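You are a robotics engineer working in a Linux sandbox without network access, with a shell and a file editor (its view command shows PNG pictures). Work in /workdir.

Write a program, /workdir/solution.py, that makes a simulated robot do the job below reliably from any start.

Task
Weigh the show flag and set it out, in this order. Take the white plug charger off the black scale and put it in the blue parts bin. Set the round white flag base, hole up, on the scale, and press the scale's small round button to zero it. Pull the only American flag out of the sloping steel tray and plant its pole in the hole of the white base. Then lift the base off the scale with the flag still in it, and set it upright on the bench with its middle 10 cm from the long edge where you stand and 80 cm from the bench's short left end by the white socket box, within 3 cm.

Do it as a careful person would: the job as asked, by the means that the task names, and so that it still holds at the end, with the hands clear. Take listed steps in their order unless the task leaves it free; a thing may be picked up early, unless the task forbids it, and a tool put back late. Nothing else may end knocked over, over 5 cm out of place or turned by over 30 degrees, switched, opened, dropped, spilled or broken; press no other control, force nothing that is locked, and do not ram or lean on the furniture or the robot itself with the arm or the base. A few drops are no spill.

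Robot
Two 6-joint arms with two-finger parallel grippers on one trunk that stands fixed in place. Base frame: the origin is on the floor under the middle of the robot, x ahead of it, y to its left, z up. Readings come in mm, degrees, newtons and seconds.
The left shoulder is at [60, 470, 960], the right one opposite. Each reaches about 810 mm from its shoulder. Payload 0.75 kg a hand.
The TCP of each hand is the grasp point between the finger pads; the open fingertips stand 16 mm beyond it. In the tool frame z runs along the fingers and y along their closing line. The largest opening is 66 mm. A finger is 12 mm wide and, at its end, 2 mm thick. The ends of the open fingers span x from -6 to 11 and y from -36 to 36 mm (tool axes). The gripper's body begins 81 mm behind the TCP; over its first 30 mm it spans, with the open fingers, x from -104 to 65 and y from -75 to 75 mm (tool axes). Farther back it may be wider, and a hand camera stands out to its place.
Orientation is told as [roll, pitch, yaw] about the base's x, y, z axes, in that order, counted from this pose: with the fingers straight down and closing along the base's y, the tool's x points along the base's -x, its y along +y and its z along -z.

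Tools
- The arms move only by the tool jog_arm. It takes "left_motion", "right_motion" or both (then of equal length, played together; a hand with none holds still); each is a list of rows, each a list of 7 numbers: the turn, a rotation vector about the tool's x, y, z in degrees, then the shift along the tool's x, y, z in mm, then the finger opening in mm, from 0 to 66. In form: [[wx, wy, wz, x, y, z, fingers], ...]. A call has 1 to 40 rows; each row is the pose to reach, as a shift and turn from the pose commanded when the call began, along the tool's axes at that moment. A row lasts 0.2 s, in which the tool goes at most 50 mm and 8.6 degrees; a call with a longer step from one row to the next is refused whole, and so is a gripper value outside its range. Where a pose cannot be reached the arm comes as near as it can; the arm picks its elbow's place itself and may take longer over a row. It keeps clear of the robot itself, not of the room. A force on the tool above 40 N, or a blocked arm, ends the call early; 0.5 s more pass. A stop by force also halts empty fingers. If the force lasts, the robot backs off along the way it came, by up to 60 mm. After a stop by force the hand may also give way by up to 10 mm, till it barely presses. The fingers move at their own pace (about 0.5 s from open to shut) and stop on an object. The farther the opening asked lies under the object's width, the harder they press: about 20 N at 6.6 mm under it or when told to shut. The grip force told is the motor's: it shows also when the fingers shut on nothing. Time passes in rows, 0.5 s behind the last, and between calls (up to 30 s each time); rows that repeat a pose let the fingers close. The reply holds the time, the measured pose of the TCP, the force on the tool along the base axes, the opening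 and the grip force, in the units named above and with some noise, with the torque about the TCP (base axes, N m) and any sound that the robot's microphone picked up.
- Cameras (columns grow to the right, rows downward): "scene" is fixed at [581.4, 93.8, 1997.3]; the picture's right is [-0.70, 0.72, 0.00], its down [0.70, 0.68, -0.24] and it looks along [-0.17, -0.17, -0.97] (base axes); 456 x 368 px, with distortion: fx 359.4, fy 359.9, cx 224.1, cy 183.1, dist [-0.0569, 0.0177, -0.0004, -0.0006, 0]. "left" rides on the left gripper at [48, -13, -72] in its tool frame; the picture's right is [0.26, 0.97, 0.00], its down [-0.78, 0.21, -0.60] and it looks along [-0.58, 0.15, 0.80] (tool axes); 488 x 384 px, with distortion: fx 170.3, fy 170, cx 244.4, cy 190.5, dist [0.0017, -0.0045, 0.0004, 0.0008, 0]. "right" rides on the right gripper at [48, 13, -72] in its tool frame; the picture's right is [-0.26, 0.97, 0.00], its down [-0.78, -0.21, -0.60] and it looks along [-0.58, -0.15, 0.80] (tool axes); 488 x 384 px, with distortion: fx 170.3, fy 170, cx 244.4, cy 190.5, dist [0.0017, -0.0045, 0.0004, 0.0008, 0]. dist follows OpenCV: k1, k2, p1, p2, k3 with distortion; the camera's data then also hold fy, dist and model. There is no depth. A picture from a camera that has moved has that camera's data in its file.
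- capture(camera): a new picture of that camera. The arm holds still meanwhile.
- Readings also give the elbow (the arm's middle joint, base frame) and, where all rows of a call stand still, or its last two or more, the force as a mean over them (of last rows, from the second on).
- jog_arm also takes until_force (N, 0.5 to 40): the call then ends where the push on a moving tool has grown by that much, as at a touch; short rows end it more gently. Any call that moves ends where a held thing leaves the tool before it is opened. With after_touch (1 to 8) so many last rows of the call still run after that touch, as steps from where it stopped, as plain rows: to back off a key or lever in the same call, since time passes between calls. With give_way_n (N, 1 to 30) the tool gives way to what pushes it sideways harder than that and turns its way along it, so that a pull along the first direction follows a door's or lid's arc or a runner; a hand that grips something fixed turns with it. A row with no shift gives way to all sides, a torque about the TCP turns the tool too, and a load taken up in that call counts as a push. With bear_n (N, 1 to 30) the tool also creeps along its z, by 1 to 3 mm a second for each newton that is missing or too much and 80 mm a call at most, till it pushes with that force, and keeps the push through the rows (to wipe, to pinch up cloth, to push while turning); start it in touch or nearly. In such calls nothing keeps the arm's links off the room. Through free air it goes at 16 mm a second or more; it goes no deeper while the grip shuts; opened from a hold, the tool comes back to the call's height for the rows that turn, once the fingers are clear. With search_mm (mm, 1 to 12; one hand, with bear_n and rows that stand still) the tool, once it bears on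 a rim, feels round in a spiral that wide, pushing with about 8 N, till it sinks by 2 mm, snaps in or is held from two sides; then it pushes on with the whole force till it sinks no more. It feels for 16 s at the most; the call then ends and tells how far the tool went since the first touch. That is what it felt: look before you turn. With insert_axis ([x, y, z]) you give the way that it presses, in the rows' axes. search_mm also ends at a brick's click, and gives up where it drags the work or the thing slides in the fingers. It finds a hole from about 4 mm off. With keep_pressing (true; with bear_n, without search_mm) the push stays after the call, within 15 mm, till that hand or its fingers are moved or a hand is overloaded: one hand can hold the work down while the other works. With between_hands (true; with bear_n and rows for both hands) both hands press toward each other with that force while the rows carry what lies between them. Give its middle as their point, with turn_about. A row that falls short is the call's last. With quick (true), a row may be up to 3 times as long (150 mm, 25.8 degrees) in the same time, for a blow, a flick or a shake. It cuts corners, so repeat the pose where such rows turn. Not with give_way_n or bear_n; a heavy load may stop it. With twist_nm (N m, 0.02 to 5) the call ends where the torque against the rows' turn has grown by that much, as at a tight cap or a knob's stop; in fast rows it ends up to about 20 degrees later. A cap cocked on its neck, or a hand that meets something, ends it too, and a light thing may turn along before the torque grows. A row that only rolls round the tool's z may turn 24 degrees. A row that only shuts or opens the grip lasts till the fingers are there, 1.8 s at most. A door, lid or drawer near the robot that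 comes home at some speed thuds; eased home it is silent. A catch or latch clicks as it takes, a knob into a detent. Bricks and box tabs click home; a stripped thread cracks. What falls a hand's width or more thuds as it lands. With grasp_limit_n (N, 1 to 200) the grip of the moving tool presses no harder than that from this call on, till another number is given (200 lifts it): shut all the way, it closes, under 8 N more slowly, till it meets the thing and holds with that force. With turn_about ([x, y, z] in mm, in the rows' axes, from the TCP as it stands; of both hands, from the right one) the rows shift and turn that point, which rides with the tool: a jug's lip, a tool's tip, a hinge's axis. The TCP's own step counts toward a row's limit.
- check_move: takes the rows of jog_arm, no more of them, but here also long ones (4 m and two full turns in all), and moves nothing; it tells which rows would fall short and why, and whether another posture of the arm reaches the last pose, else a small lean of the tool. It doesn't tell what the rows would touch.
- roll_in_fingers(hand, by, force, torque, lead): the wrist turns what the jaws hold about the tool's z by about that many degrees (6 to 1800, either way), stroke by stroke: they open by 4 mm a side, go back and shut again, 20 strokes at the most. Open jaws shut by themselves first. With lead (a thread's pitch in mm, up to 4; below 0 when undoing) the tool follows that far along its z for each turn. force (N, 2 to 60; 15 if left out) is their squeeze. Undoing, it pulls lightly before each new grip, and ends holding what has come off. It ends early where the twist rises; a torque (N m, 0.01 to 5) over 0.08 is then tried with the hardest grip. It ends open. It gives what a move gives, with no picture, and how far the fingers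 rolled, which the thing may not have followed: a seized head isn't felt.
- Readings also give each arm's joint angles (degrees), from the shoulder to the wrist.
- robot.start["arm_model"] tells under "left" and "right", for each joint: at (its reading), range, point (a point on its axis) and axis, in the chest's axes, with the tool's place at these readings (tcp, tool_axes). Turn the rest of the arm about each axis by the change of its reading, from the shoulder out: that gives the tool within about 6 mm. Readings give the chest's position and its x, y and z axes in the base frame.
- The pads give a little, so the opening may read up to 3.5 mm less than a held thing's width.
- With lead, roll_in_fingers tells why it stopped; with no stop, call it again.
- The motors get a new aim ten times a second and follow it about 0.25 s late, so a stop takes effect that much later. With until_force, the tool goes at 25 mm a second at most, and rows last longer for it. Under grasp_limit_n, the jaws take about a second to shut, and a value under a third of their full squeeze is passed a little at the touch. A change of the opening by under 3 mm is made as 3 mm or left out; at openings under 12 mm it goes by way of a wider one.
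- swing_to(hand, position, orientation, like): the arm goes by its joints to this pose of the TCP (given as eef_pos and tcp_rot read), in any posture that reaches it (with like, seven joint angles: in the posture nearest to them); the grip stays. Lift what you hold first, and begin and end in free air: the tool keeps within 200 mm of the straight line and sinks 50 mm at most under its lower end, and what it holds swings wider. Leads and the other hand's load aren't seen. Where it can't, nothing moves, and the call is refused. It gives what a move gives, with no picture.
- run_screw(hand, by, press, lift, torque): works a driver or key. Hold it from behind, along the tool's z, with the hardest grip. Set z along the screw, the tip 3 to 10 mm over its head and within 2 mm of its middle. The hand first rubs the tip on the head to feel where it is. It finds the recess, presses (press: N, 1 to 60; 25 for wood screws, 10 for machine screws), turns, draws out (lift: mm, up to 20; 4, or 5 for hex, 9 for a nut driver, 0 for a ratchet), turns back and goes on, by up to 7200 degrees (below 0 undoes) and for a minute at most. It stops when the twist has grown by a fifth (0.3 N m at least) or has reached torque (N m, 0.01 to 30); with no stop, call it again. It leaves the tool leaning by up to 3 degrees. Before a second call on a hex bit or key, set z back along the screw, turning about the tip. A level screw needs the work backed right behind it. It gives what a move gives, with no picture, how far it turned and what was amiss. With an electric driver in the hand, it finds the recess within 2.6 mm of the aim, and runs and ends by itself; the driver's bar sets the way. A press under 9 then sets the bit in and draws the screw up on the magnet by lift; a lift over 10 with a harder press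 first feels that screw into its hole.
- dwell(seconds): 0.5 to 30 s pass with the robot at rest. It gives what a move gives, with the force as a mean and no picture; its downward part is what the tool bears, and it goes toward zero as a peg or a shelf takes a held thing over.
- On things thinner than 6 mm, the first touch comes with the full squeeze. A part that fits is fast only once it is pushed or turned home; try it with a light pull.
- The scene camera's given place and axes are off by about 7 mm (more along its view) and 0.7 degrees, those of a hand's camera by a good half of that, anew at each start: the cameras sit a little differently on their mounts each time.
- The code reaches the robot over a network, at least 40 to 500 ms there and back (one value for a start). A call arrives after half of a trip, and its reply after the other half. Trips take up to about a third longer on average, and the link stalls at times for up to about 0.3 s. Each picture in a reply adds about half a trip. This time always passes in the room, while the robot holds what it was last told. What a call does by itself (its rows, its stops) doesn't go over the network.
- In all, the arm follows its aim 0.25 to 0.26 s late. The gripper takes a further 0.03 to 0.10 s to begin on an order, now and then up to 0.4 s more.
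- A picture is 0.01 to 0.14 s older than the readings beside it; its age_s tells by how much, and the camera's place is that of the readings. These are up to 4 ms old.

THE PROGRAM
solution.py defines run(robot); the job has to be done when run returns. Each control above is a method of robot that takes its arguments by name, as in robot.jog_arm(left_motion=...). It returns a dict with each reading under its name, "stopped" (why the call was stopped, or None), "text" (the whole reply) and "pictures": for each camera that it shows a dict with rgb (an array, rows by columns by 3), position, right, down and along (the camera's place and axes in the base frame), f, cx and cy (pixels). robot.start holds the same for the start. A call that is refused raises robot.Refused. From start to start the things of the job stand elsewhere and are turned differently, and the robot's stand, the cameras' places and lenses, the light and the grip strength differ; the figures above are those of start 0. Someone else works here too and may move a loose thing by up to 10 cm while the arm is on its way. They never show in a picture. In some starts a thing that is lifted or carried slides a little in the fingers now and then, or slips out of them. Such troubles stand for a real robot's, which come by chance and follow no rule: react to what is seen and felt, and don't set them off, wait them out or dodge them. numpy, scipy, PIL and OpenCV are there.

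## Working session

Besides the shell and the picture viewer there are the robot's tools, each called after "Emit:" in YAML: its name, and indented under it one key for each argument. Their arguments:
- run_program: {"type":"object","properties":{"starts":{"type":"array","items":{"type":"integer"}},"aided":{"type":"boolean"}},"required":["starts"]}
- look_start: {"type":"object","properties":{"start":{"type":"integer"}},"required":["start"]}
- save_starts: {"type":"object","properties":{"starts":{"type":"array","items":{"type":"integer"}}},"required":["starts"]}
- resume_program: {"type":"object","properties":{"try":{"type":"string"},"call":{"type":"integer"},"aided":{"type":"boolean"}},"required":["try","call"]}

Start 0 reads:
t: 0.0
left_eef_pos: [257.6, 134.3, 1200.9]
left_tcp_rot: [0.5, 0.3, -0.1]
left_ft_force: [1.0, -1.5, 1.6]
left_wrist_torque: [0.01, 0.0, -0.02]
left_finger_gap: 66.0
left_gripper_force: 0.0
left_joint angles: [59.5, 17.2, 0.0, 38.0, 0.1, 125.5, 59.4]
left_elbow: [134.0, 345.0, 1229.0]
right_eef_pos: [300.4, -470.2, 1158.3]
right_tcp_rot: [-0.1, 0.4, -0.2]
right_ft_force: [-0.2, -0.1, -0.2]
right_wrist_torque: [-0.01, -0.07, 0.01]
right_finger_gap: 66.0
right_gripper_force: 0.1
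right_joint angles: [0.0, -19.3, 0.0, 90.8, -0.1, 108.9, 0.1]
right_elbow: [17.1, -470.0, 1262.8]
chest position: [-0.1, -0.1, 959.9]
chest axes: [[1.0, 0.0, 0.0], [0.0, 1.0, 0.0], [0.0, 0.0, 1.0]]
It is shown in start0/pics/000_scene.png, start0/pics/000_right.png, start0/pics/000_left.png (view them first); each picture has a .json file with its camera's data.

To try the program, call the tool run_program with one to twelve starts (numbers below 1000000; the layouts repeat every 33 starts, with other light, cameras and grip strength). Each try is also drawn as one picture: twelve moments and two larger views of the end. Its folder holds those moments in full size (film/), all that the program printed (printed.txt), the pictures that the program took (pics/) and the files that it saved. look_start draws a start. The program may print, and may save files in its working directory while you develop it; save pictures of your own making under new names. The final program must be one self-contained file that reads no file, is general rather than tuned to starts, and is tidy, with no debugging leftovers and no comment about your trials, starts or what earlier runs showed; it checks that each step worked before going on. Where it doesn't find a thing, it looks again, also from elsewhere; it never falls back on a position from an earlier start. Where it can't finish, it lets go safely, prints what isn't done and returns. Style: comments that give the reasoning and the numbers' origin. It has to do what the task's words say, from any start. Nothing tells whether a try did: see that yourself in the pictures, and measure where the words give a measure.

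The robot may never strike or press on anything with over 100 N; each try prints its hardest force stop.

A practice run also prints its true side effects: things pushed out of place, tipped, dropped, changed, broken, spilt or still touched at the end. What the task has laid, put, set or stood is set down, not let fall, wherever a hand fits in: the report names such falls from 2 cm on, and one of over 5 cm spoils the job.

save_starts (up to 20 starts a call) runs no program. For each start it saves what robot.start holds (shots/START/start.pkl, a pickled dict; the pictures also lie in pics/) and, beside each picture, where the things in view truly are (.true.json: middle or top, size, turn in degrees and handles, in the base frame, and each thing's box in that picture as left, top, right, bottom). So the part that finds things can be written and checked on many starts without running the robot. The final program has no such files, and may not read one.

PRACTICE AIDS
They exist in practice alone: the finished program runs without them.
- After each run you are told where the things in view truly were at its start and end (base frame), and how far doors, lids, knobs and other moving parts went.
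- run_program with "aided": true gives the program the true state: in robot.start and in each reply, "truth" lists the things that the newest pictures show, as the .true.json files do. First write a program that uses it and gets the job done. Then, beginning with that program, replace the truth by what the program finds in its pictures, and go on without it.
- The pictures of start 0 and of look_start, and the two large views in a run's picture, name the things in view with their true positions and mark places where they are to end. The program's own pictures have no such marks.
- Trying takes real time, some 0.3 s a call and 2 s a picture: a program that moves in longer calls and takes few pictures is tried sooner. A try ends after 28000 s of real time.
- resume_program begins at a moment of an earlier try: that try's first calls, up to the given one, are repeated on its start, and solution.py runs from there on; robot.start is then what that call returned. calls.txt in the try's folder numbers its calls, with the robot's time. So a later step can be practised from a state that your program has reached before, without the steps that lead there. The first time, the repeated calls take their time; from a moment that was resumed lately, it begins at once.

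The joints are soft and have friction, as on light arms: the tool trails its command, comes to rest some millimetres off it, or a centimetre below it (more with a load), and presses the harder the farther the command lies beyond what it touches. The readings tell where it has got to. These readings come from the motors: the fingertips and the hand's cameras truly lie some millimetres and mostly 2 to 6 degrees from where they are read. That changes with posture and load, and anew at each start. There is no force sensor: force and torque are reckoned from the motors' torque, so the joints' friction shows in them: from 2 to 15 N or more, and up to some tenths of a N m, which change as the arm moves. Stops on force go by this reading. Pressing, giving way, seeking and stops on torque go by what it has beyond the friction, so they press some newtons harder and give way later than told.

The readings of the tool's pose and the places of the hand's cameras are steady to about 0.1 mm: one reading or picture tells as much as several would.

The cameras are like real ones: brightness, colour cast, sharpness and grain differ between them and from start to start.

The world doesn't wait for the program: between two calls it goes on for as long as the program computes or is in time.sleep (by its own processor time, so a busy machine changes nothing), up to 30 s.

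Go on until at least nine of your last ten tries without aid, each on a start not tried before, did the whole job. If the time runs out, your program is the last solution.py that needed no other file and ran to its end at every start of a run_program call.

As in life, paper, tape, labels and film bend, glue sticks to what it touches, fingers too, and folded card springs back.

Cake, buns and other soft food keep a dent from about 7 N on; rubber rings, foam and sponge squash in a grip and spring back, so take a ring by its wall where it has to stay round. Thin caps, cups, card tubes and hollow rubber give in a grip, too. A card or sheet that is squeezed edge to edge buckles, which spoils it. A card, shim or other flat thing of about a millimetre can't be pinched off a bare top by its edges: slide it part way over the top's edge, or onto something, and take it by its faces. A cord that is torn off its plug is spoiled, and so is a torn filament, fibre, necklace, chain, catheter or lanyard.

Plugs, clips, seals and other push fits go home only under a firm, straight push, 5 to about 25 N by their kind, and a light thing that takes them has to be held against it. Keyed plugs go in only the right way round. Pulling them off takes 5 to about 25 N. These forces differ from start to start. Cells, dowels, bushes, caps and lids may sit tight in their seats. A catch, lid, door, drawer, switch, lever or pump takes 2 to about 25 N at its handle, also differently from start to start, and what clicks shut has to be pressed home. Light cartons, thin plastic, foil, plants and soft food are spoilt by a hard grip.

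```bash
cd /workdir; ls -laR . | head -50; cat start0/pics/*.json; nproc; free -g; python3 -c "import cv2, scipy, numpy; print(cv2.__version__, scipy.__version__, numpy.__version__)"
```

```text
.:
total 16
drwxr-xr-x  4 agent agent 4096 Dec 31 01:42 .
drwxr-xr-x 22 root  root  4096 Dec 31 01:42 ..
drwxr-xr-x  2 agent agent 4096 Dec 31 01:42 pics
drwxr-xr-x  3 agent agent 4096 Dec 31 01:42 start0

./pics:
total 8
drwxr-xr-x 2 agent agent 4096 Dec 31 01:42 .
drwxr-xr-x 4 agent agent 4096 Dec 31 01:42 ..

./start0:
total 12
drwxr-xr-x 3 agent agent 4096 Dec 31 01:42 .
drwxr-xr-x 4 agent agent 4096 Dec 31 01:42 ..
drwxr-xr-x 2 agent agent 4096 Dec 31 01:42 pics

./start0/pics:
total 760
drwxr-xr-x 2 agent agent   4096 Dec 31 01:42 .
drwxr-xr-x 3 agent agent   4096 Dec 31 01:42 ..
-rw-r--r-- 1 agent agent    274 Jan  1  1970 000_left.json
-rw-r--r-- 1 agent agent 251931 Jan  1  1970 000_left.png
-rw-r--r-- 1 agent agent    277 Jan  1  1970 000_right.json
-rw-r--r-- 1 agent agent 232903 Jan  1  1970 000_right.png
-rw-r--r-- 1 agent agent    275 Jan  1  1970 000_scene.json
-rw-r--r-- 1 agent agent 267991 Jan  1  1970 000_scene.png
{"position": [208.7, 121.6, 1273.8], "right": [-0.2541, 0.9671, 0.0117], "down": [0.7807, 0.1979, 0.5928], "along": [0.5711, 0.1596, -0.8052], "f": 170.3, "cx": 244.4, "cy": 190.5, "fy": 170.0, "dist": [0.0017, -0.0045, 0.0004, 0.0008, 0], "model": "radial", "age_s": 0.049}{"position": [252.0, -456.2, 1229.4], "right": [0.2601, 0.9656, -0.0025], "down": [0.7798, -0.2085, 0.5902], "along": [0.5694, -0.1555, -0.8072], "f": 170.3, "cx": 244.4, "cy": 190.5, "fy": 170.0, "dist": [0.0017, -0.0045, 0.0004, 0.0008, 0], "model": "radial", "age_s": 0.046}{"position": [581.4, 93.8, 1997.3], "right": [-0.6975, 0.7166, 0.0], "down": [0.6956, 0.6771, -0.2401], "along":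 [-0.1721, -0.1675, -0.9707], "f": 359.4, "cx": 224.1, "cy": 183.1, "fy": 359.9, "dist": [-0.0569, 0.0177, -0.0004, -0.0006, 0], "model": "radial", "age_s": 0.116}2
               total        used        free      shared  buff/cache   available
Mem:               3           0           3           0           0           3
Swap:              0           0           0
4.12.0 1.16.1 2.3.5
```

View /workdir/start0/pics/000_scene.png

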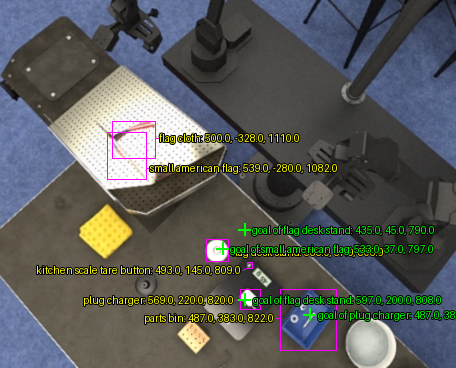

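View /workdir/start0/pics/000_right.png

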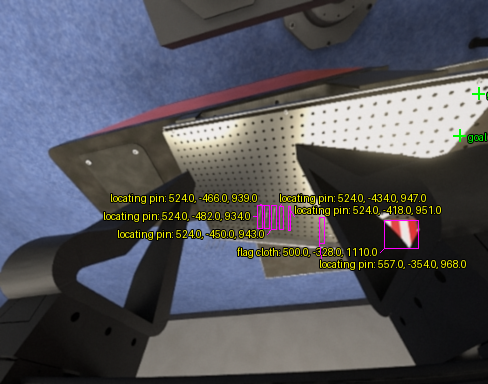

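View /workdir/start0/pics/000_left.png

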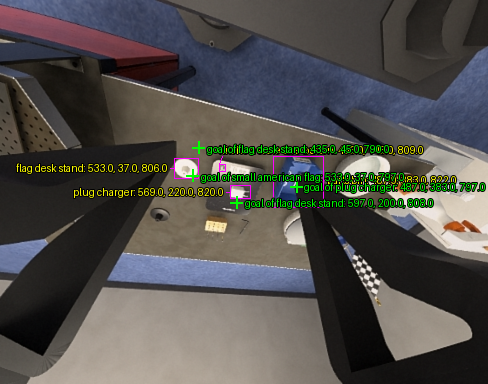

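Emit:
save_starts:
  starts: [0,1,2,3,4,5,6,7,8,9,10,11,12,13,14,15,16,17,18,19]

```text
shots/0: start.pkl, pics/000_scene.true.json, pics/000_right.true.json, pics/000_left.true.json
shots/1: start.pkl, pics/000_scene.true.json, pics/000_right.true.json, pics/000_left.true.json
shots/2: start.pkl, pics/000_scene.true.json, pics/000_right.true.json, pics/000_left.true.json
shots/3: start.pkl, pics/000_scene.true.json, pics/000_right.true.json, pics/000_left.true.json
shots/4: start.pkl, pics/000_scene.true.json, pics/000_right.true.json, pics/000_left.true.json
shots/5: start.pkl, pics/000_scene.true.json, pics/000_right.true.json, pics/000_left.true.json
shots/6: start.pkl, pics/000_scene.true.json, pics/000_right.true.json, pics/000_left.true.json
shots/7: start.pkl, pics/000_scene.true.json, pics/000_right.true.json, pics/000_left.true.json
shots/8: start.pkl, pics/000_scene.true.json, pics/000_right.true.json, pics/000_left.true.json
shots/9: start.pkl, pics/000_scene.true.json, pics/000_right.true.json, pics/000_left.true.json
shots/10: start.pkl, pics/000_scene.true.json, pics/000_right.true.json, pics/000_left.true.json
shots/11: start.pkl, pics/000_scene.true.json, pics/000_right.true.json, pics/000_left.true.json
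shots/12: start.pkl, pics/000_scene.true.json, pics/000_right.true.json, pics/000_left.true.json
shots/13: start.pkl, pics/000_scene.true.json, pics/000_right.true.json, pics/000_left.true.json
shots/14: start.pkl, pics/000_scene.true.json, pics/000_right.true.json, pics/000_left.true.json
shots/15: start.pkl, pics/000_scene.true.json, pics/000_right.true.json, pics/000_left.true.json
shots/16: start.pkl, pics/000_scene.true.json, pics/000_right.true.json, pics/000_left.true.json
shots/17: start.pkl, pics/000_scene.true.json, pics/000_right.true.json, pics/000_left.true.json
shots/18: start.pkl, pics/000_scene.true.json, pics/000_right.true.json, pics/000_left.true.json
shots/19: start.pkl, pics/000_scene.true.json, pics/000_right.true.json, pics/000_left.true.json
```

Emit:
look_start:
  start: 1

```text
t: 0.0
left_eef_pos: [300.7, 470.2, 1157.5]
left_tcp_rot: [0.0, 0.5, -0.1]
left_ft_force: [0.1, -0.5, 0.9]
left_wrist_torque: [-0.01, -0.01, 0.01]
left_finger_gap: 66.0
left_gripper_force: 0.1
left_joint angles: [0.0, -19.2, 0.0, 90.8, 0.0, 108.9, -0.2]
left_elbow: [17.9, 470.0, 1262.9]
right_eef_pos: [273.4, -226.3, 1201.8]
right_tcp_rot: [-0.3, 0.2, 0.1]
right_ft_force: [-1.1, 1.2, 0.2]
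right_wrist_torque: [-0.01, 0.03, 0.04]
right_finger_gap: 66.0
right_gripper_force: 0.1
right_joint angles: [48.8, 0.3, 0.0, 61.5, 0.0, 118.6, 48.7]
right_elbow: [100.0, -424.0, 1259.9]
chest position: [-0.1, 0.1, 959.8]
chest axes: [[1.0, 0.0, 0.0], [0.0, 1.0, 0.0], [0.0, 0.0, 1.0]]
pictures: runs/002_start1/pics/000_scene.png, runs/002_start1/pics/000_right.png, runs/002_start1/pics/000_left.png
```

```bash
cd /workdir; for f in shots/0/pics/*.true.json; do echo $f; cat $f; echo; done; python3 -c "
import pickle
d=pickle.load(open('shots/0/start.pkl','rb'))
for k,v in d.items():
    if k=='pictures':
        for c,p in v.items():
            print(c,{kk:(vv.shape if hasattr(vv,'shape') else vv) for kk,vv in p.items()})
    else: print(k,repr(v))
"; ls shots/0/pics runs/*
```

```text
shots/0/pics/000_left.true.json
{"time_s": 0.0, "things": [{"name": "plug charger", "centre": [569.0, 220.0, 820.0], "size": [62.0, 36.0, 24.0], "yaw": 90.0, "tilt": 0, "foot_top_z": [808.0, 832.0], "box": [230, 185, 250, 198]}, {"name": "parts bin", "centre": [487.0, 383.0, 822.0], "size": [100.0, 150.0, 65.0], "yaw": -86.0, "tilt": 0, "foot_top_z": [790.0, 855.0], "handles": [[415.0, 378.0, 822.0]], "box": [273, 156, 323, 207]}, {"name": "flag desk stand", "centre": [533.0, 37.0, 806.0], "size": [72.0, 72.0, 32.0], "yaw": 59.0, "tilt": 0, "foot_top_z": [790.0, 822.0], "box": [174, 158, 198, 178]}, {"name": "kitchen scale pan", "top": [597.0, 200.0, 808.0], "size": [146.0, 140.0], "yaw": -90.0}, {"name": "kitchen scale tare button", "centre": [493.0, 145.0, 809.0], "handles": [[493.0, 145.0, 811.0]], "moves": "slides", "axis": [0.0, 0.0, -1.0], "now": -0.0, "shut_open": [0.0, 2.0], "box": [219, 164, 225, 171]}, {"name": "small american flag", "centre": [539.0, -280.0, 1082.0], "size": [8.0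, 8.0, 278.0], "yaw": -57.0, "tilt": 13, "foot_top_z": [945.0, 1218.0]}, {"name": "white stand's hole", "top": [533.0, 37.0, 797.0], "size": [6.0, 6.0], "yaw": 59.0}, {"name": "demo bench", "top": [710.0, 160.0, 790.0], "size": [1360.0, 740.0], "yaw": 90.0}, {"name": "flag cloth", "centre": [500.0, -328.0, 1110.0], "corners": [[428.0, -297.0, 1094.0], [450.0, -353.0, 1056.0], [542.0, -338.0, 1079.0], [541.0, -286.0, 1093.0]], "top_z": 1191.0, "own_corners": [[541.0, -286.0, 1093.0], [463.0, -361.0, 1035.0], [428.0, -297.0, 1094.0], [540.0, -310.0, 1191.0]], "lies_open": 0.41}, {"name": "locating pin", "centre": [524.0, -418.0, 951.0], "size": [5.0, 5.0, 97.0], "yaw": 90.0, "tilt": 13, "foot_top_z": [903.0, 999.0]}, {"name": "locating pin", "centre": [524.0, -434.0, 947.0], "size": [5.0, 5.0, 97.0], "yaw": 90.0, "tilt": 13, "foot_top_z": [899.0, 995.0]}, {"name": "locating pin", "centre": [524.0, -450.0, 943.0], "size": [5.0, 5.0, 97.0], "yaw": 90.0, "tilt": 13, "foot_top_z": [895.0, 991.0]}, {"name": "locating pin", "centre": [524.0, -466.0, 939.0], "size": [5.0, 5.0, 97.0], "yaw": 90.0, "tilt": 13, "foot_top_z": [891.0, 986.0]}, {"name": "locating pin", "centre": [524.0, -482.0, 934.0], "size": [5.0, 5.0, 97.0], "yaw": 90.0, "tilt": 13, "foot_top_z": [886.0, 982.0]}, {"name": "locating pin", "centre": [557.0, -354.0, 968.0], "size": [5.0, 5.0, 97.0], "yaw": 90.0, "tilt": 13, "foot_top_z": [920.0, 1016.0]}]}
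shots/0/pics/000_right.true.json
{"time_s": 0.0, "things": [{"name": "plug charger", "centre": [569.0, 220.0, 820.0], "size": [62.0, 36.0, 24.0], "yaw": 90.0, "tilt": 0, "foot_top_z": [808.0, 832.0]}, {"name": "parts bin", "centre": [487.0, 383.0, 822.0], "size": [100.0, 150.0, 65.0], "yaw": -86.0, "tilt": 0, "foot_top_z": [790.0, 855.0], "handles": [[415.0, 378.0, 822.0]]}, {"name": "flag desk stand", "centre": [533.0, 37.0, 806.0], "size": [72.0, 72.0, 32.0], "yaw": 59.0, "tilt": 0, "foot_top_z": [790.0, 822.0]}, {"name": "kitchen scale pan", "top": [597.0, 200.0, 808.0], "size": [146.0, 140.0], "yaw": -90.0}, {"name": "kitchen scale tare button", "centre": [493.0, 145.0, 809.0], "handles": [[493.0, 145.0, 811.0]], "moves": "slides", "axis": [0.0, 0.0, -1.0], "now": -0.0, "shut_open": [0.0, 2.0]}, {"name": "small american flag", "centre": [539.0, -280.0, 1082.0], "size": [8.0, 8.0, 278.0], "yaw": -57.0, "tilt": 13, "foot_top_z": [945.0, 1218.0]}, {"name": "white stand's hole", "top": [533.0, 37.0, 797.0], "size": [6.0, 6.0], "yaw": 59.0}, {"name": "demo bench", "top": [710.0, 160.0, 790.0], "size": [1360.0, 740.0], "yaw": 90.0}, {"name": "flag cloth", "centre": [500.0, -328.0, 1110.0], "corners": [[428.0, -297.0, 1094.0], [450.0, -353.0, 1056.0], [542.0, -338.0, 1079.0], [541.0, -286.0, 1093.0]], "top_z": 1191.0, "own_corners": [[541.0, -286.0, 1093.0], [463.0, -361.0, 1035.0], [428.0, -297.0, 1094.0], [540.0, -310.0, 1191.0]], "lies_open": 0.41, "box": [384, 220, 418, 248]}, {"name": "locating pin", "centre": [524.0, -418.0, 951.0], "size": [5.0, 5.0, 97.0], "yaw": 90.0, "tilt": 13, "foot_top_z": [903.0, 999.0], "box": [288, 206, 290, 230]}, {"name": "locating pin", "centre": [524.0, -434.0, 947.0], "size": [5.0, 5.0, 97.0], "yaw": 90.0, "tilt": 13, "foot_top_z": [899.0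, 995.0], "box": [279, 206, 283, 229]}, {"name": "locating pin", "centre": [524.0, -450.0, 943.0], "size": [5.0, 5.0, 97.0], "yaw": 90.0, "tilt": 13, "foot_top_z": [895.0, 991.0], "box": [271, 205, 276, 229]}, {"name": "locating pin", "centre": [524.0, -466.0, 939.0], "size": [5.0, 5.0, 97.0], "yaw": 90.0, "tilt": 13, "foot_top_z": [891.0, 986.0], "box": [264, 205, 269, 228]}, {"name": "locating pin", "centre": [524.0, -482.0, 934.0], "size": [5.0, 5.0, 97.0], "yaw": 90.0, "tilt": 13, "foot_top_z": [886.0, 982.0], "box": [257, 205, 262, 228]}, {"name": "locating pin", "centre": [557.0, -354.0, 968.0], "size": [5.0, 5.0, 97.0], "yaw": 90.0, "tilt": 13, "foot_top_z": [920.0, 1016.0], "box": [319, 217, 324, 243]}]}
shots/0/pics/000_scene.true.json
{"time_s": 0.0, "things": [{"name": "plug charger", "centre": [569.0, 220.0, 820.0], "size": [62.0, 36.0, 24.0], "yaw": 90.0, "tilt": 0, "foot_top_z": [808.0, 832.0], "box": [240, 289, 260, 309]}, {"name": "parts bin", "centre": [487.0, 383.0, 822.0], "size": [100.0, 150.0, 65.0], "yaw": -86.0, "tilt": 0, "foot_top_z": [790.0, 855.0], "handles": [[415.0, 378.0, 822.0]], "box": [280, 289, 336, 350]}, {"name": "flag desk stand", "centre": [533.0, 37.0, 806.0], "size": [72.0, 72.0, 32.0], "yaw": 59.0, "tilt": 0, "foot_top_z": [790.0, 822.0], "box": [206, 239, 228, 261]}, {"name": "kitchen scale pan", "top": [597.0, 200.0, 808.0], "size": [146.0, 140.0], "yaw": -90.0}, {"name": "kitchen scale tare button", "centre": [493.0, 145.0, 809.0], "handles": [[493.0, 145.0, 811.0]], "moves": "slides", "axis": [0.0, 0.0, -1.0], "now": -0.0, "shut_open": [0.0, 2.0], "box": [247, 262, 252, 268]}, {"name": "small american flag", "centre": [539.0, -280.0, 1082.0], "size": [8.0, 8.0, 278.0], "yaw": -57.0, "tilt": 13, "foot_top_z": [945.0, 1218.0], "box":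 [107, 132, 146, 179]}, {"name": "white stand's hole", "top": [533.0, 37.0, 797.0], "size": [6.0, 6.0], "yaw": 59.0}, {"name": "demo bench", "top": [710.0, 160.0, 790.0], "size": [1360.0, 740.0], "yaw": 90.0}, {"name": "flag cloth", "centre": [500.0, -328.0, 1110.0], "corners": [[428.0, -297.0, 1094.0], [450.0, -353.0, 1056.0], [542.0, -338.0, 1079.0], [541.0, -286.0, 1093.0]], "top_z": 1191.0, "own_corners": [[541.0, -286.0, 1093.0], [463.0, -361.0, 1035.0], [428.0, -297.0, 1094.0], [540.0, -310.0, 1191.0]], "lies_open": 0.41, "box": [112, 121, 155, 158]}, {"name": "locating pin", "centre": [524.0, -418.0, 951.0], "size": [5.0, 5.0, 97.0], "yaw": 90.0, "tilt": 13, "foot_top_z": [903.0, 999.0]}, {"name": "locating pin", "centre": [524.0, -434.0, 947.0], "size": [5.0, 5.0, 97.0], "yaw": 90.0, "tilt": 13, "foot_top_z": [899.0, 995.0]}, {"name": "locating pin", "centre": [524.0, -450.0, 943.0], "size": [5.0, 5.0, 97.0], "yaw": 90.0, "tilt": 13, "foot_top_z": [895.0, 991.0]}, {"name": "locating pin", "centre": [524.0, -466.0, 939.0], "size": [5.0, 5.0, 97.0], "yaw": 90.0, "tilt": 13, "foot_top_z": [891.0, 986.0]}, {"name": "locating pin", "centre": [524.0, -482.0, 934.0], "size": [5.0, 5.0, 97.0], "yaw": 90.0, "tilt": 13, "foot_top_z": [886.0, 982.0]}, {"name": "locating pin", "centre": [557.0, -354.0, 968.0], "size": [5.0, 5.0, 97.0], "yaw": 90.0, "tilt": 13, "foot_top_z": [920.0, 1016.0]}]}
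stopped None
text 't: 0.0\nleft_eef_pos: [257.6, 134.3, 1200.9]\nleft_tcp_rot: [0.5, 0.3, -0.1]\nleft_ft_force: [1.0, -1.5, 1.6]\nleft_wrist_torque: [0.01, 0.0, -0.02]\nleft_finger_gap: 66.0\nleft_gripper_force: 0.0\nleft_joint angles: [59.5, 17.2, 0.0, 38.0, 0.1, 125.5, 59.4]\nleft_elbow: [134.0, 345.0, 1229.0]\nright_eef_pos: [300.4, -470.2, 1158.3]\nright_tcp_rot: [-0.1, 0.4, -0.2]\nright_ft_force: [-0.2, -0.1, -0.2]\nright_wrist_torque: [-0.01, -0.07, 0.01]\nright_finger_gap: 66.0\nright_gripper_force: 0.1\nright_joint angles: [0.0, -19.3, 0.0, 90.8, -0.1, 108.9, 0.1]\nright_elbow: [17.1, -470.0, 1262.8]\nchest position: [-0.1, -0.1, 959.9]\nchest axes: [[1.0, 0.0, 0.0], [0.0, 1.0, 0.0], [0.0, 0.0, 1.0]]'
t 0.0
left_eef_pos [257.6, 134.3, 1200.9]
left_tcp_rot [0.5, 0.3, -0.1]
left_ft_force [1.0, -1.5, 1.6]
left_wrist_torque [0.01, 0.0, -0.02]
left_finger_gap 66.0
left_gripper_force 0.0
left_joint angles [59.5, 17.2, 0.0, 38.0, 0.1, 125.5, 59.4]
left_elbow [134.0, 345.0, 1229.0]
right_eef_pos [300.4, -470.2, 1158.3]
right_tcp_rot [-0.1, 0.4, -0.2]
right_ft_force [-0.2, -0.1, -0.2]
right_wrist_torque [-0.01, -0.07, 0.01]
right_finger_gap 66.0
right_gripper_force 0.1
right_joint angles [0.0, -19.3, 0.0, 90.8, -0.1, 108.9, 0.1]
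right_elbow [17.1, -470.0, 1262.8]
chest position [-0.1, -0.1, 959.9]
chest axes [[1.0, 0.0, 0.0], [0.0, 1.0, 0.0], [0.0, 0.0, 1.0]]
scene {'position': (3,), 'right': (3,), 'down': (3,), 'along': (3,), 'f': 359.4, 'cx': 224.1, 'cy': 183.1, 'fy': 359.9, 'dist': (5,), 'model': 'radial', 'age_s': 0.116, 'rgb': (368, 456, 3)}
right {'position': (3,), 'right': (3,), 'down': (3,), 'along': (3,), 'f': 170.3, 'cx': 244.4, 'cy': 190.5, 'fy': 170.0, 'dist': (5,), 'model': 'radial', 'age_s': 0.046, 'rgb': (384, 488, 3)}
left {'position': (3,), 'right': (3,), 'down': (3,), 'along': (3,), 'f': 170.3, 'cx': 244.4, 'cy': 190.5, 'fy': 170.0, 'dist': (5,), 'model': 'radial', 'age_s': 0.049, 'rgb': (384, 488, 3)}
arm_model {'left': {'at': [59.51, 17.17, 0.0, 37.95, 0.08, 125.5, 59.45], 'range': [[-175.0, 175.0], [-104.0, 70.0], [0.0, 0.0], [2.0, 178.0], [-175.0, 175.0], [-105.0, 126.0], [-175.0, 175.0]], 'point': [[60.0, 470.0, -48.0], [60.0, 470.0, 0.0], [60.0, 470.0, 0.0], [133.8, 344.7, 269.0], [217.1, 203.3, 383.4], [258.7, 132.6, 440.6], [258.0, 133.5, 335.9]], 'axis': [[0.0, 0.0, -1.0], [0.8617, 0.5074, 0.0], [0.0, 0.0, 0.0], [0.8617, 0.5074, 0.0], [-0.4163, 0.7069, -0.5718], [0.8621, 0.5067, -0.0012], [0.0066, -0.0088, 0.9999]], 'slides': [False, False, False, False, False, False, False], 'tcp': [257.5, 134.3, 240.9], 'tool_axes': [[-1.0, 0.0011, 0.0058], [0.0012, 1.0, 0.0088], [-0.0058, 0.0088, -0.9999]]}, 'right': {'at': [0.02, -19.26, 0.0, 90.75, -0.1, 108.94, 0.14], 'range': [[-175.0, 175.0], [-104.0, 70.0], [0.0, 0.0], [2.0, 178.0], [-175.0, 175.0], [-105.0, 126.0], [-175.0, 175.0]], 'point': [[60.0, -470.0, -48.1], [60.0, -470.0, 0.0], [60.0, -470.0, 0.0], [17.3, -470.0, 302.9], [206.9, -470.0, 366.3], [301.7, -469.9, 398.1], [300.9, -470.1, 293.3]], 'axis': [[0.0, 0.0, 1.0],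 [-0.0003, 1.0, 0.0], [0.0, 0.0, 0.0], [-0.0003, 1.0, 0.0], [0.9483, 0.0003, 0.3174], [0.0002, 1.0, -0.0016], [-0.0075, -0.0016, -1.0]], 'slides': [False, False, False, False, False, False, False], 'tcp': [300.3, -470.2, 198.3], 'tool_axes': [[-1.0, 0.0035, 0.0067], [0.0035, 1.0, -0.0016], [-0.0067, -0.0016, -1.0]]}}
runs/002_start1:
pics

shots/0/pics:
000_left.json
000_left.png
000_left.true.json
000_right.json
000_right.png
000_right.true.json
000_scene.json
000_scene.png
000_scene.true.json
```

View /workdir/runs/002_start1/pics/000_scene.png

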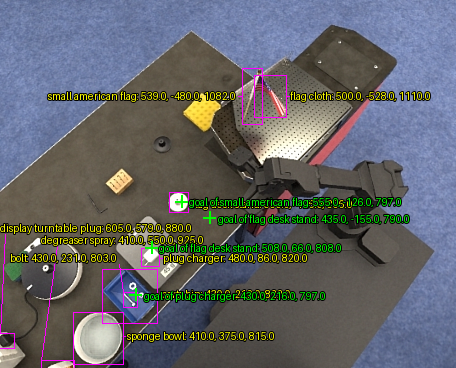

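Emit:
save_starts:
  starts: [20,21,22,23,24,25,26,27,28,29,30,31,32,33,34,35,36,37,38,39]

```text
shots/20: start.pkl, pics/000_scene.true.json, pics/000_right.true.json, pics/000_left.true.json
shots/21: start.pkl, pics/000_scene.true.json, pics/000_right.true.json, pics/000_left.true.json
shots/22: start.pkl, pics/000_scene.true.json, pics/000_right.true.json, pics/000_left.true.json
shots/23: start.pkl, pics/000_scene.true.json, pics/000_right.true.json, pics/000_left.true.json
shots/24: start.pkl, pics/000_scene.true.json, pics/000_right.true.json, pics/000_left.true.json
shots/25: start.pkl, pics/000_scene.true.json, pics/000_right.true.json, pics/000_left.true.json
shots/26: start.pkl, pics/000_scene.true.json, pics/000_right.true.json, pics/000_left.true.json
shots/27: start.pkl, pics/000_scene.true.json, pics/000_right.true.json, pics/000_left.true.json
shots/28: start.pkl, pics/000_scene.true.json, pics/000_right.true.json, pics/000_left.true.json
shots/29: start.pkl, pics/000_scene.true.json, pics/000_right.true.json, pics/000_left.true.json
shots/30: start.pkl, pics/000_scene.true.json, pics/000_right.true.json, pics/000_left.true.json
shots/31: start.pkl, pics/000_scene.true.json, pics/000_right.true.json, pics/000_left.true.json
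shots/32: start.pkl, pics/000_scene.true.json, pics/000_right.true.json, pics/000_left.true.json
shots/33: start.pkl, pics/000_scene.true.json, pics/000_right.true.json, pics/000_left.true.json
shots/34: start.pkl, pics/000_scene.true.json, pics/000_right.true.json, pics/000_left.true.json
shots/35: start.pkl, pics/000_scene.true.json, pics/000_right.true.json, pics/000_left.true.json
shots/36: start.pkl, pics/000_scene.true.json, pics/000_right.true.json, pics/000_left.true.json
shots/37: start.pkl, pics/000_scene.true.json, pics/000_right.true.json, pics/000_left.true.json
shots/38: start.pkl, pics/000_scene.true.json, pics/000_right.true.json, pics/000_left.true.json
shots/39: start.pkl, pics/000_scene.true.json, pics/000_right.true.json, pics/000_left.true.json
```

```bash
cd /workdir; cat > tab.py <<'E'
import pickle, json, glob, numpy as np
for s in range(40):
    try: d=pickle.load(open(f'shots/{s}/start.pkl','rb'))
    except Exception as e: continue
    T={}
    for c in ['scene','left','right']:
        for t in json.load(open(f'shots/{s}/pics/000_{c}.true.json'))['things']:
            T.setdefault(t['name'],t)
    def g(n):
        t=T.get(n)
        if t is None: return 'NA'
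        p=t.get('centre',t.get('top'))
        return '%4d %4d %4d y%4s'%(p[0],p[1],p[2],t.get('yaw'))
    print(s,'bench',g('demo bench'),'| flag',g('small american flag'),'| stand',g('flag desk stand'),'| pan',g('kitchen scale pan'),'| btn',g('kitchen scale tare button')[:15],'| chg',g('plug charger'),'| bin',g('parts bin'))
for s in range(40):
    try: d=pickle.load(open(f'shots/{s}/start.pkl','rb'))
    except Exception as e: continue
    p=d['pictures']['scene']
    print(s,p['position'],p['along'],p['right'],p['f'],p['rgb'].shape,d['left_eef_pos'],d['right_eef_pos'],d['chest position'], d['pictures']['left']['f'],d['pictures']['left']['rgb'].shape)
E
python3 tab.py
```

```text
0 bench  710  160  790 y90.0 | flag  539 -280 1082 y-57.0 | stand  533   37  806 y59.0 | pan  597  200  808 y-90.0 | btn  493  145  809  | chg  569  220  820 y90.0 | bin  487  383  822 y-86.0
1 bench  710  -40  790 y90.0 | flag  539 -480 1082 y-57.0 | stand  555 -126  806 y-102.0 | pan  508   66  808 y-90.0 | btn  404   11  809  | chg  480   86  820 y90.0 | bin  430  216  822 y-90.0
2 bench  710   60  790 y90.0 | flag  539 -380 1082 y-57.0 | stand  622  -69  806 y126.0 | pan  474  100  808 y-90.0 | btn  370   45  809  | chg  446  120  820 y90.0 | bin  390  308  822 y102.0
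3 bench  710   60  790 y90.0 | flag  539 -380 1082 y-57.0 | stand  586  -91  806 y 7.0 | pan  508  178  808 y-90.0 | btn  404  123  809  | chg  480  198  820 y90.0 | bin  419  328  822 y-92.0
4 bench  760   10  790 y90.0 | flag  589 -430 1082 y-57.0 | stand  512 -181  806 y139.0 | pan  513   50  808 y-90.0 | btn  409   -5  809  | chg  485   70  820 y90.0 | bin  476  236  822 y-46.0
5 bench  710   60  790 y90.0 | flag  539 -380 1082 y-57.0 | stand  493  -82  806 y43.0 | pan  587  100  808 y-90.0 | btn  483   45  809  | chg  559  120  820 y90.0 | bin  465  300  822 y-103.0
6 bench  710  -40  790 y90.0 | flag  539 -480 1082 y-57.0 | stand  572 -218  806 y-22.0 | pan  548    0  808 y-90.0 | btn  444  -55  809  | chg  520   20  820 y90.0 | bin  469  232  822 y89.0
7 bench  710  -40  790 y90.0 | flag  539 -480 1082 y-57.0 | stand  415 -110  806 y-30.0 | pan  508   63  808 y-90.0 | btn  404    8  809  | chg  480   83  820 y90.0 | bin  430  213  822 y-90.0
8 bench  710   60  790 y90.0 | flag  539 -380 1082 y-57.0 | stand  502  -87  806 y104.0 | pan  565  100  808 y-90.0 | btn  461   45  809  | chg  537  120  820 y90.0 | bin  441  298  822 y130.0
9 bench  710 -240  790 y90.0 | flag  539 -680 1082 y-57.0 | stand  606 -423  806 y-68.0 | pan  600 -200  808 y-90.0 | btn  496 -255  809  | chg  572 -180  820 y90.0 | bin  494  -21  822 y-59.0
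10 bench  710   60  790 y90.0 | flag  539 -380 1082 y-57.0 | stand  605 -131  806 y-21.0 | pan  609  100  808 y-90.0 | btn  505   45  809  | chg  581  120  820 y90.0 | bin  493  292  822 y-85.0
11 bench  660 -290  790 y90.0 | flag  490 -730 1082 y-57.0 | stand  454 -398  806 y-24.0 | pan  492 -250  808 y-90.0 | btn  388 -305  809  | chg  464 -230  820 y90.0 | bin  388  -75  822 y-98.0
12 bench  710  -40  790 y90.0 | flag  539 -480 1082 y-57.0 | stand  624 -183  806 y114.0 | pan  556    0  808 y-90.0 | btn  452  -55  809  | chg  528   20  820 y90.0 | bin  393  200  822 y88.0
13 bench  660 -290  790 y90.0 | flag  490 -730 1082 y-57.0 | stand  570 -356  806 y73.0 | pan  458 -181  808 y-90.0 | btn  354 -236  809  | chg  430 -161  820 y90.0 | bin  380  -31  822 y-90.0
14 bench  710 -140  790 y90.0 | flag  540 -580 1082 y-57.0 | stand  579 -160  806 y-178.0 | pan  508  -19  808 y-90.0 | btn  404  -74  809  | chg  480    1  820 y90.0 | bin  430  131  822 y-90.0
15 bench  760  -90  790 y90.0 | flag  589 -530 1082 y-57.0 | stand  525 -262  806 y14.0 | pan  558   25  808 y-90.0 | btn  454  -30  809  | chg  530   45  820 y90.0 | bin  480  175  822 y-90.0
16 bench  710   60  790 y90.0 | flag  539 -380 1082 y-57.0 | stand  556 -134  806 y-137.0 | pan  604  100  808 y-90.0 | btn  500   45  809  | chg  576  120  820 y90.0 | bin  535  266  822 y90.0
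17 bench  760   10  790 y90.0 | flag  589 -430 1082 y-57.0 | stand  617 -126  806 y-108.0 | pan  626   50  808 y-90.0 | btn  522   -5  809  | chg  598   70  820 y90.0 | bin  455  221  822 y103.0
18 bench  710  -40  790 y90.0 | flag  539 -480 1082 y-57.0 | stand  647 -202  806 y-116.0 | pan  586    0  808 y-90.0 | btn  482  -55  809  | chg  558   20  820 y90.0 | bin  458  176  822 y84.0
19 bench  710   60  790 y90.0 | flag  539 -380 1082 y-57.0 | stand  553  -33  806 y-142.0 | pan  508  130  808 y-90.0 | btn  404   75  809  | chg  480  150  820 y90.0 | bin  436  314  822 y-93.0
20 bench  760  110  790 y90.0 | flag  589 -330 1082 y-57.0 | stand  549  -69  806 y-29.0 | pan  647  150  808 y-90.0 | btn NA | chg  619  170  820 y90.0 | bin  662  305  822 y-96.0
21 bench  710  -40  790 y90.0 | flag  539 -480 1082 y-57.0 | stand  448 -218  806 y-17.0 | pan  555    0  808 y-90.0 | btn  451  -55  809  | chg  527   20  820 y90.0 | bin  460  199  822 y116.0
22 bench  760  110  790 y90.0 | flag  589 -330 1082 y-57.0 | stand  548  -63  806 y-101.0 | pan  514  150  808 y-90.0 | btn  410   95  809  | chg  486  170  820 y90.0 | bin  454  336  822 y168.0
23 bench  710 -140  790 y90.0 | flag  539 -580 1082 y-57.0 | stand  633 -308  806 y-5.0 | pan  553 -100  808 y-90.0 | btn  449 -155  809  | chg  525  -80  820 y90.0 | bin  499   96  822 y11.0
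24 bench  710  -40  790 y90.0 | flag  539 -480 1082 y-57.0 | stand  637 -223  806 y19.0 | pan  565    0  808 y-90.0 | btn NA | chg  537   20  820 y90.0 | bin  508  184  822 y93.0
25 bench  710  -40  790 y90.0 | flag  539 -480 1082 y-57.0 | stand  602 -235  806 y67.0 | pan  561    0  808 y-90.0 | btn  457  -55  809  | chg  533   20  820 y90.0 | bin  463  193  822 y-115.0
26 bench  760  110  790 y90.0 | flag  589 -330 1082 y-57.0 | stand  480   20  806 y-23.0 | pan  558  210  808 y-90.0 | btn  454  155  809  | chg  530  230  820 y90.0 | bin  480  360  822 y-90.0
27 bench  760   10  790 y90.0 | flag  589 -430 1082 y-57.0 | stand  564 -164  806 y27.0 | pan  558  100  808 y-90.0 | btn  454   45  809  | chg  530  120  820 y90.0 | bin  476  249  822 y88.0
28 bench  710 -240  790 y90.0 | flag  539 -680 1082 y-57.0 | stand  581 -366  806 y173.0 | pan  622 -200  808 y-90.0 | btn NA | chg  594 -180  820 y90.0 | bin  505  -38  822 y96.0
29 bench  760  -90  790 y90.0 | flag  589 -530 1082 y-57.0 | stand  507 -175  806 y-177.0 | pan  558  -13  808 y-90.0 | btn  454  -68  809  | chg  530    7  820 y90.0 | bin  480  137  822 y-90.0
30 bench  760  -90  790 y90.0 | flag  589 -530 1082 y-57.0 | stand  649 -199  806 y-161.0 | pan  527  -50  808 y-90.0 | btn  423 -105  809  | chg  499  -30  820 y90.0 | bin  473  151  822 y-104.0
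31 bench  710  -40  790 y90.0 | flag  539 -480 1082 y-57.0 | stand  440 -210  806 y26.0 | pan  508   65  808 y-90.0 | btn  404   10  809  | chg  480   85  820 y90.0 | bin  420  223  822 y94.0
32 bench  710   60  790 y90.0 | flag  539 -380 1082 y-57.0 | stand  478 -119  806 y21.0 | pan  508  135  808 y-90.0 | btn  404   80  809  | chg  480  155  820 y90.0 | bin  432  307  822 y87.0
33 bench  710  160  790 y90.0 | flag  539 -280 1082 y-57.0 | stand  533   37  806 y59.0 | pan  597  200  808 y-90.0 | btn  493  145  809  | chg  569  220  820 y90.0 | bin  487  383  822 y-86.0
34 bench  710  -40  790 y90.0 | flag  539 -480 1082 y-57.0 | stand  555 -126  806 y-102.0 | pan  508   66  808 y-90.0 | btn  404   11  809  | chg  480   86  820 y90.0 | bin  430  216  822 y-90.0
35 bench  710   60  790 y90.0 | flag  539 -380 1082 y-57.0 | stand  622  -69  806 y126.0 | pan  474  100  808 y-90.0 | btn  370   45  809  | chg  446  120  820 y90.0 | bin  390  308  822 y102.0
36 bench  710   60  790 y90.0 | flag  539 -380 1082 y-57.0 | stand  586  -91  806 y 7.0 | pan  508  178  808 y-90.0 | btn  404  123  809  | chg  480  198  820 y90.0 | bin  419  328  822 y-92.0
37 bench  760   10  790 y90.0 | flag  589 -430 1082 y-57.0 | stand  512 -181  806 y139.0 | pan  513   50  808 y-90.0 | btn  409   -5  809  | chg  485   70  820 y90.0 | bin  476  236  822 y-46.0
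38 bench  710   60  790 y90.0 | flag  539 -380 1082 y-57.0 | stand  493  -82  806 y43.0 | pan  587  100  808 y-90.0 | btn  483   45  809  | chg  559  120  820 y90.0 | bin  465  300  822 y-103.0
39 bench  710  -40  790 y90.0 | flag  539 -480 1082 y-57.0 | stand  572 -218  806 y-22.0 | pan  548    0  808 y-90.0 | btn  444  -55  809  | chg  520   20  820 y90.0 | bin  469  232  822 y89.0
0 [ 581.4   93.8 1997.3] [-0.1721 -0.1675 -0.9707] [-0.6975  0.7166  0.    ] 359.4 (368, 456, 3) [257.6, 134.3, 1200.9] [300.4, -470.2, 1158.3] [-0.1, -0.1, 959.9] 170.3 (384, 488, 3)
1 [ 183.    36.9 2049.8] [ 0.2281 -0.2437 -0.9427] [-0.7301 -0.6834  0.    ] 350.8 (368, 456, 3) [300.7, 470.2, 1157.5] [273.4, -226.3, 1201.8] [-0.1, 0.1, 959.8] 170.3 (384, 488, 3)
2 [ 590.6    2.7 2005. ] [-0.1954 -0.0155 -0.9806] [-0.079   0.9969  0.    ] 302.1 (368, 456, 3) [300.9, 470.1, 1196.1] [297.0, -193.5, 1200.9] [0.0, 0.0, 960.1] 170.3 (384, 488, 3)
3 [ 608.1   27.1 1982.1] [-0.2573 -0.0553 -0.9647] [-0.2103  0.9776  0.    ] 297.1 (368, 456, 3) [300.0, 469.8, 1157.8] [300.6, -470.2, 1158.3] [0.1, -0.0, 960.1] 170.3 (384, 488, 3)
4 [ 216.9 -140.5 2043.7] [ 0.2093 -0.0044 -0.9778] [-0.0209 -0.9998  0.    ] 437.0 (368, 456, 3) [300.3, 470.2, 1158.7] [281.7, -214.6, 1201.6] [-0.1, 0.0, 960.1] 170.3 (384, 488, 3)
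5 [ 469.8 -353.2 1934.8] [-0.123   0.3192 -0.9397] [0.9331 0.3596 0.    ] 282.1 (368, 456, 3) [300.7, 470.5, 1157.8] [300.3, -470.3, 1157.9] [0.2, -0.2, 960.0] 170.3 (384, 488, 3)
6 [ 771.8 -192.1 1978.9] [-0.3648  0.0928 -0.9264] [0.2465 0.9691 0.    ] 326.8 (368, 456, 3) [299.9, 469.8, 1158.3] [289.0, -204.9, 1201.6] [-0.0, -0.1, 960.1] 170.3 (384, 488, 3)
7 [ 274.8  194.8 2046.7] [ 0.1112 -0.3587 -0.9268] [-0.9551 -0.2962  0.    ] 316.6 (368, 456, 3) [300.5, 469.5, 1158.1] [279.6, -218.5, 1201.2] [-0.3, -0.2, 959.9] 170.3 (384, 488, 3)
8 [ 422.9  -66.6 2000.9] [-0.0328 -0.0538 -0.998 ] [-0.8541  0.5202  0.    ] 363.4 (368, 456, 3) [300.7, 469.8, 1157.6] [300.5, -470.7, 1158.1] [0.2, -0.2, 960.0] 170.3 (384, 488, 3)
9 [ 798.9  -77.1 2082.8] [-0.3516 -0.0823 -0.9325] [-0.2278  0.9737  0.    ] 267.3 (368, 456, 3) [300.3, 469.7, 1158.0] [248.7, -337.2, 1228.7] [-0.1, 0.0, 959.9] 170.3 (384, 488, 3)
10 [ 207.2  136.5 1972. ] [ 0.2343 -0.2813 -0.9306] [-0.7683 -0.6401  0.    ] 332.4 (368, 456, 3) [300.7, 469.9, 1157.5] [300.5, -469.9, 1158.4] [-0.1, 0.1, 959.8] 170.3 (384, 488, 3)
11 [ 390.3  121.3 2134.7] [-0.037  -0.4428 -0.8959] [-0.9965  0.0833  0.    ] 373.5 (368, 456, 3) [300.3, 469.9, 1157.9] [255.3, -331.7, 1202.1] [0.1, 0.1, 959.9] 170.3 (384, 488, 3)
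12 [ 264.2 -118.7 2038.3] [ 0.1734 -0.1129 -0.9784] [-0.5457 -0.838   0.    ] 389.3 (368, 456, 3) [300.3, 470.4, 1158.2] [278.2, -220.4, 1201.6] [-0.2, 0.1, 960.2] 170.3 (384, 488, 3)
13 [4.7440e+02 2.0000e+00 2.1532e+03] [-0.114  -0.3384 -0.9341] [-0.9477  0.3192  0.    ] 392.4 (368, 456, 3) [300.4, 470.1, 1158.5] [305.5, -474.4, 1202.5] [-0.0, -0.0, 960.1] 170.3 (384, 488, 3)
14 [ 339.8 -275.5 2088.7] [ 0.0794 -0.0308 -0.9964] [-0.3617 -0.9323  0.    ] 401.2 (368, 456, 3) [300.2, 470.3, 1157.9] [295.5, -296.3, 1202.0] [-0.1, 0.1, 959.8] 170.3 (384, 488, 3)
15 [ 635.6  251.2 2025.9] [-0.2436 -0.3207 -0.9153] [-0.7963  0.6048  0.    ] 349.0 (368, 456, 3) [299.9, 469.9, 1157.9] [306.3, -284.9, 1201.9] [-0.0, 0.0, 959.9] 170.3 (384, 488, 3)
16 [ 508.8  249.7 1987.5] [-0.081  -0.3388 -0.9374] [-0.9726  0.2326  0.    ] 331.5 (368, 456, 3) [300.9, 470.4, 1197.3] [254.4, -138.9, 1201.1] [0.1, -0.1, 960.1] 170.3 (384, 488, 3)
17 [ 558.2  -44.9 2035.5] [-0.0861 -0.1577 -0.9837] [-0.8777  0.4791  0.    ] 383.7 (368, 456, 3) [300.1, 470.1, 1157.7] [258.0, -133.0, 1200.8] [0.2, -0.2, 959.9] 170.3 (384, 488, 3)
18 [ 387.9  168.3 2033.8] [ 0.0371 -0.3468 -0.9372] [-0.9943 -0.1063  0.    ] 322.9 (368, 456, 3) [300.6, 470.7, 1197.9] [306.9, -284.1, 1201.9] [0.0, 0.1, 960.0] 170.3 (384, 488, 3)
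19 [ 511.2   62.4 1998.8] [-0.1059 -0.1949 -0.9751] [-0.8788  0.4773  0.    ] 336.3 (368, 456, 3) [300.3, 470.7, 1157.7] [300.7, -470.0, 1157.9] [-0.1, -0.0, 960.1] 170.3 (384, 488, 3)
20 [ 750.2  254.3 1933.8] [-0.3332 -0.2207 -0.9167] [-0.5522  0.8337  0.    ] 313.2 (368, 456, 3) [300.6, 470.2, 1198.0] [257.2, -134.4, 1200.7] [-0.1, 0.0, 960.1] 170.3 (384, 488, 3)
21 [ 758.5 -192.9 1984.5] [-0.3727  0.0992 -0.9226] [0.2573 0.9663 0.    ] 330.5 (368, 456, 3) [300.4, 469.8, 1157.8] [274.1, -224.5, 1201.7] [-0.3, -0.1, 960.1] 170.3 (384, 488, 3)
22 [ 628.4  118.8 1956.1] [-0.2825 -0.1459 -0.9481] [-0.4588  0.8886  0.    ] 300.4 (368, 456, 3) [300.4, 469.7, 1158.0] [300.2, -470.1, 1158.7] [-0.1, -0.2, 959.9] 170.3 (384, 488, 3)
23 [ 856.8  -62.2 2011.5] [-0.4127 -0.0625 -0.9087] [-0.1498  0.9887  0.    ] 278.0 (368, 456, 3) [300.2, 469.9, 1158.5] [292.9, -361.8, 1225.3] [-0.1, 0.0, 959.9] 170.3 (384, 488, 3)
24 [ 614.9  -89.8 2039.7] [-0.1661  0.0095 -0.9861] [0.0569 0.9984 0.    ] 298.2 (368, 456, 3) [300.6, 469.8, 1158.1] [264.2, -236.9, 1202.3] [-0.1, 0.1, 959.9] 170.3 (384, 488, 3)
25 [ 698.4 -110.3 2016.7] [-0.2595  0.0186 -0.9656] [0.0716 0.9974 0.    ] 299.9 (368, 456, 3) [300.2, 470.2, 1157.9] [263.0, -238.1, 1202.5] [-0.0, 0.2, 959.8] 170.3 (384, 488, 3)
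26 [ 721.6   84.3 1950.1] [-0.3324 -0.0888 -0.939 ] [-0.2581  0.9661  0.    ] 308.9 (368, 456, 3) [300.8, 470.4, 1158.2] [300.5, -469.6, 1158.3] [-0.2, -0.2, 960.0] 170.3 (384, 488, 3)
27 [ 380.5  324.5 1998.8] [ 0.0197 -0.4288 -0.9032] [-0.9989 -0.0459  0.    ] 314.2 (368, 456, 3) [300.3, 470.5, 1157.9] [280.1, -217.9, 1201.7] [-0.1, -0.0, 960.0] 170.3 (384, 488, 3)
28 [ 673.1  -96.1 2119. ] [-0.2419 -0.0652 -0.9681] [-0.2601  0.9656  0.    ] 266.5 (368, 456, 3) [300.5, 469.7, 1157.4] [273.6, -398.5, 1231.3] [-0.1, -0.2, 960.2] 170.3 (384, 488, 3)
29 [  56.5   -6.3 2021.4] [ 0.4129 -0.0249 -0.9104] [-0.0601 -0.9982  0.    ] 301.3 (368, 456, 3) [301.2, 469.6, 1197.6] [296.1, -295.9, 1201.6] [0.1, -0.1, 959.8] 170.3 (384, 488, 3)
30 [ 517.2 -126.2 2084.2] [-0.0616  0.0251 -0.9978] [0.377  0.9262 0.    ] 348.5 (368, 456, 3) [300.3, 469.9, 1158.0] [294.4, -297.8, 1201.7] [-0.1, -0.1, 960.0] 170.3 (384, 488, 3)
31 [   2.2   49.2 2001.7] [ 0.4328 -0.0569 -0.8997] [-0.1304 -0.9915  0.    ] 314.9 (368, 456, 3) [300.6, 469.9, 1197.7] [275.9, -222.2, 1201.0] [0.0, -0.1, 959.9] 170.3 (384, 488, 3)
32 [ 571.9  305.3 1971.1] [-0.1641 -0.3912 -0.9055] [-0.9222  0.3868  0.    ] 326.1 (368, 456, 3) [300.9, 469.8, 1197.0] [252.3, -143.6, 1201.0] [0.0, 0.1, 960.0] 170.3 (384, 488, 3)
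33 [ 605.9  160.5 1978.6] [-0.2566 -0.1438 -0.9558] [-0.4888  0.8724  0.    ] 335.9 (368, 456, 3) [300.4, 469.9, 1158.3] [300.2, -470.2, 1158.4] [-0.1, 0.2, 959.9] 170.3 (384, 488, 3)
34 [ 724.8  -90.7 2006.3] [-0.3185  0.0028 -0.9479] [0.0089 1.     0.    ] 296.1 (368, 456, 3) [300.6, 470.1, 1157.6] [299.1, -190.1, 1201.5] [0.0, -0.0, 959.9] 170.3 (384, 488, 3)
35 [ 246.  -255.  1955.8] [ 0.1713  0.1006 -0.9801] [ 0.5065 -0.8622  0.    ] 386.3 (368, 456, 3) [300.7, 470.2, 1158.1] [300.4, -469.8, 1157.9] [0.1, 0.2, 960.0] 170.3 (384, 488, 3)
36 [ 355.   -75.6 2004.4] [ 0.0339 -0.0684 -0.9971] [-0.8962 -0.4436  0.    ] 314.6 (368, 456, 3) [300.1, 469.8, 1157.8] [300.4, -470.2, 1158.2] [-0.0, 0.0, 960.0] 170.3 (384, 488, 3)
37 [ 135.3  263.6 2000.5] [ 0.2879 -0.381  -0.8786] [-0.7978 -0.6029  0.    ] 327.2 (368, 456, 3) [300.3, 470.1, 1158.9] [275.8, -222.7, 1201.5] [0.1, -0.2, 960.1] 170.3 (384, 488, 3)
38 [ 419.6  -88.9 2011.9] [-0.0199 -0.0583 -0.9981] [-0.9464  0.3231  0.    ] 326.6 (368, 456, 3) [300.8, 470.4, 1196.3] [297.4, -193.1, 1200.7] [-0.1, 0.1, 959.9] 170.3 (384, 488, 3)
39 [ 574.6 -124.8 2044.6] [-0.1696  0.0482 -0.9843] [0.2735 0.9619 0.    ] 329.5 (368, 456, 3) [300.0, 470.0, 1158.2] [292.6, -200.0, 1201.4] [0.0, -0.0, 960.1] 170.3 (384, 488, 3)
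```

```bash
cd /workdir; mkdir -p v; cat > sheet.py <<'E'
import pickle, sys, cv2, numpy as np
def sheet(ims, cols, out, labels=None):
    h=max(i.shape[0] for i in ims); w=max(i.shape[1] for i in ims)
    rows=(len(ims)+cols-1)//cols
    S=np.zeros((rows*h,cols*w,3),np.uint8)
    for k,im in enumerate(ims):
        im=im.copy()
        if im.ndim==2: im=np.dstack([im]*3)
        if labels: cv2.putText(im,str(labels[k]),(4,16),0,0.55,(255,255,0),2)
        S[k//cols*h:k//cols*h+im.shape[0],k%cols*w:k%cols*w+im.shape[1]]=im
    cv2.imwrite(out,S[...,::-1])
if __name__=='__main__':
    cam=sys.argv[1]; ss=[int(a) for a in sys.argv[3:]]
    sheet([pickle.load(open(f'shots/{s}/start.pkl','rb'))['pictures'][cam]['rgb'] for s in ss],4,sys.argv[2],ss)
E
python3 sheet.py scene v/a.png 0 1 2 3 4 5 6 7 8 9 10 11; python3 sheet.py scene v/b.png 12 13 14 15 16 17 18 19 20 21 22 23;
```

```text
(no output)
```

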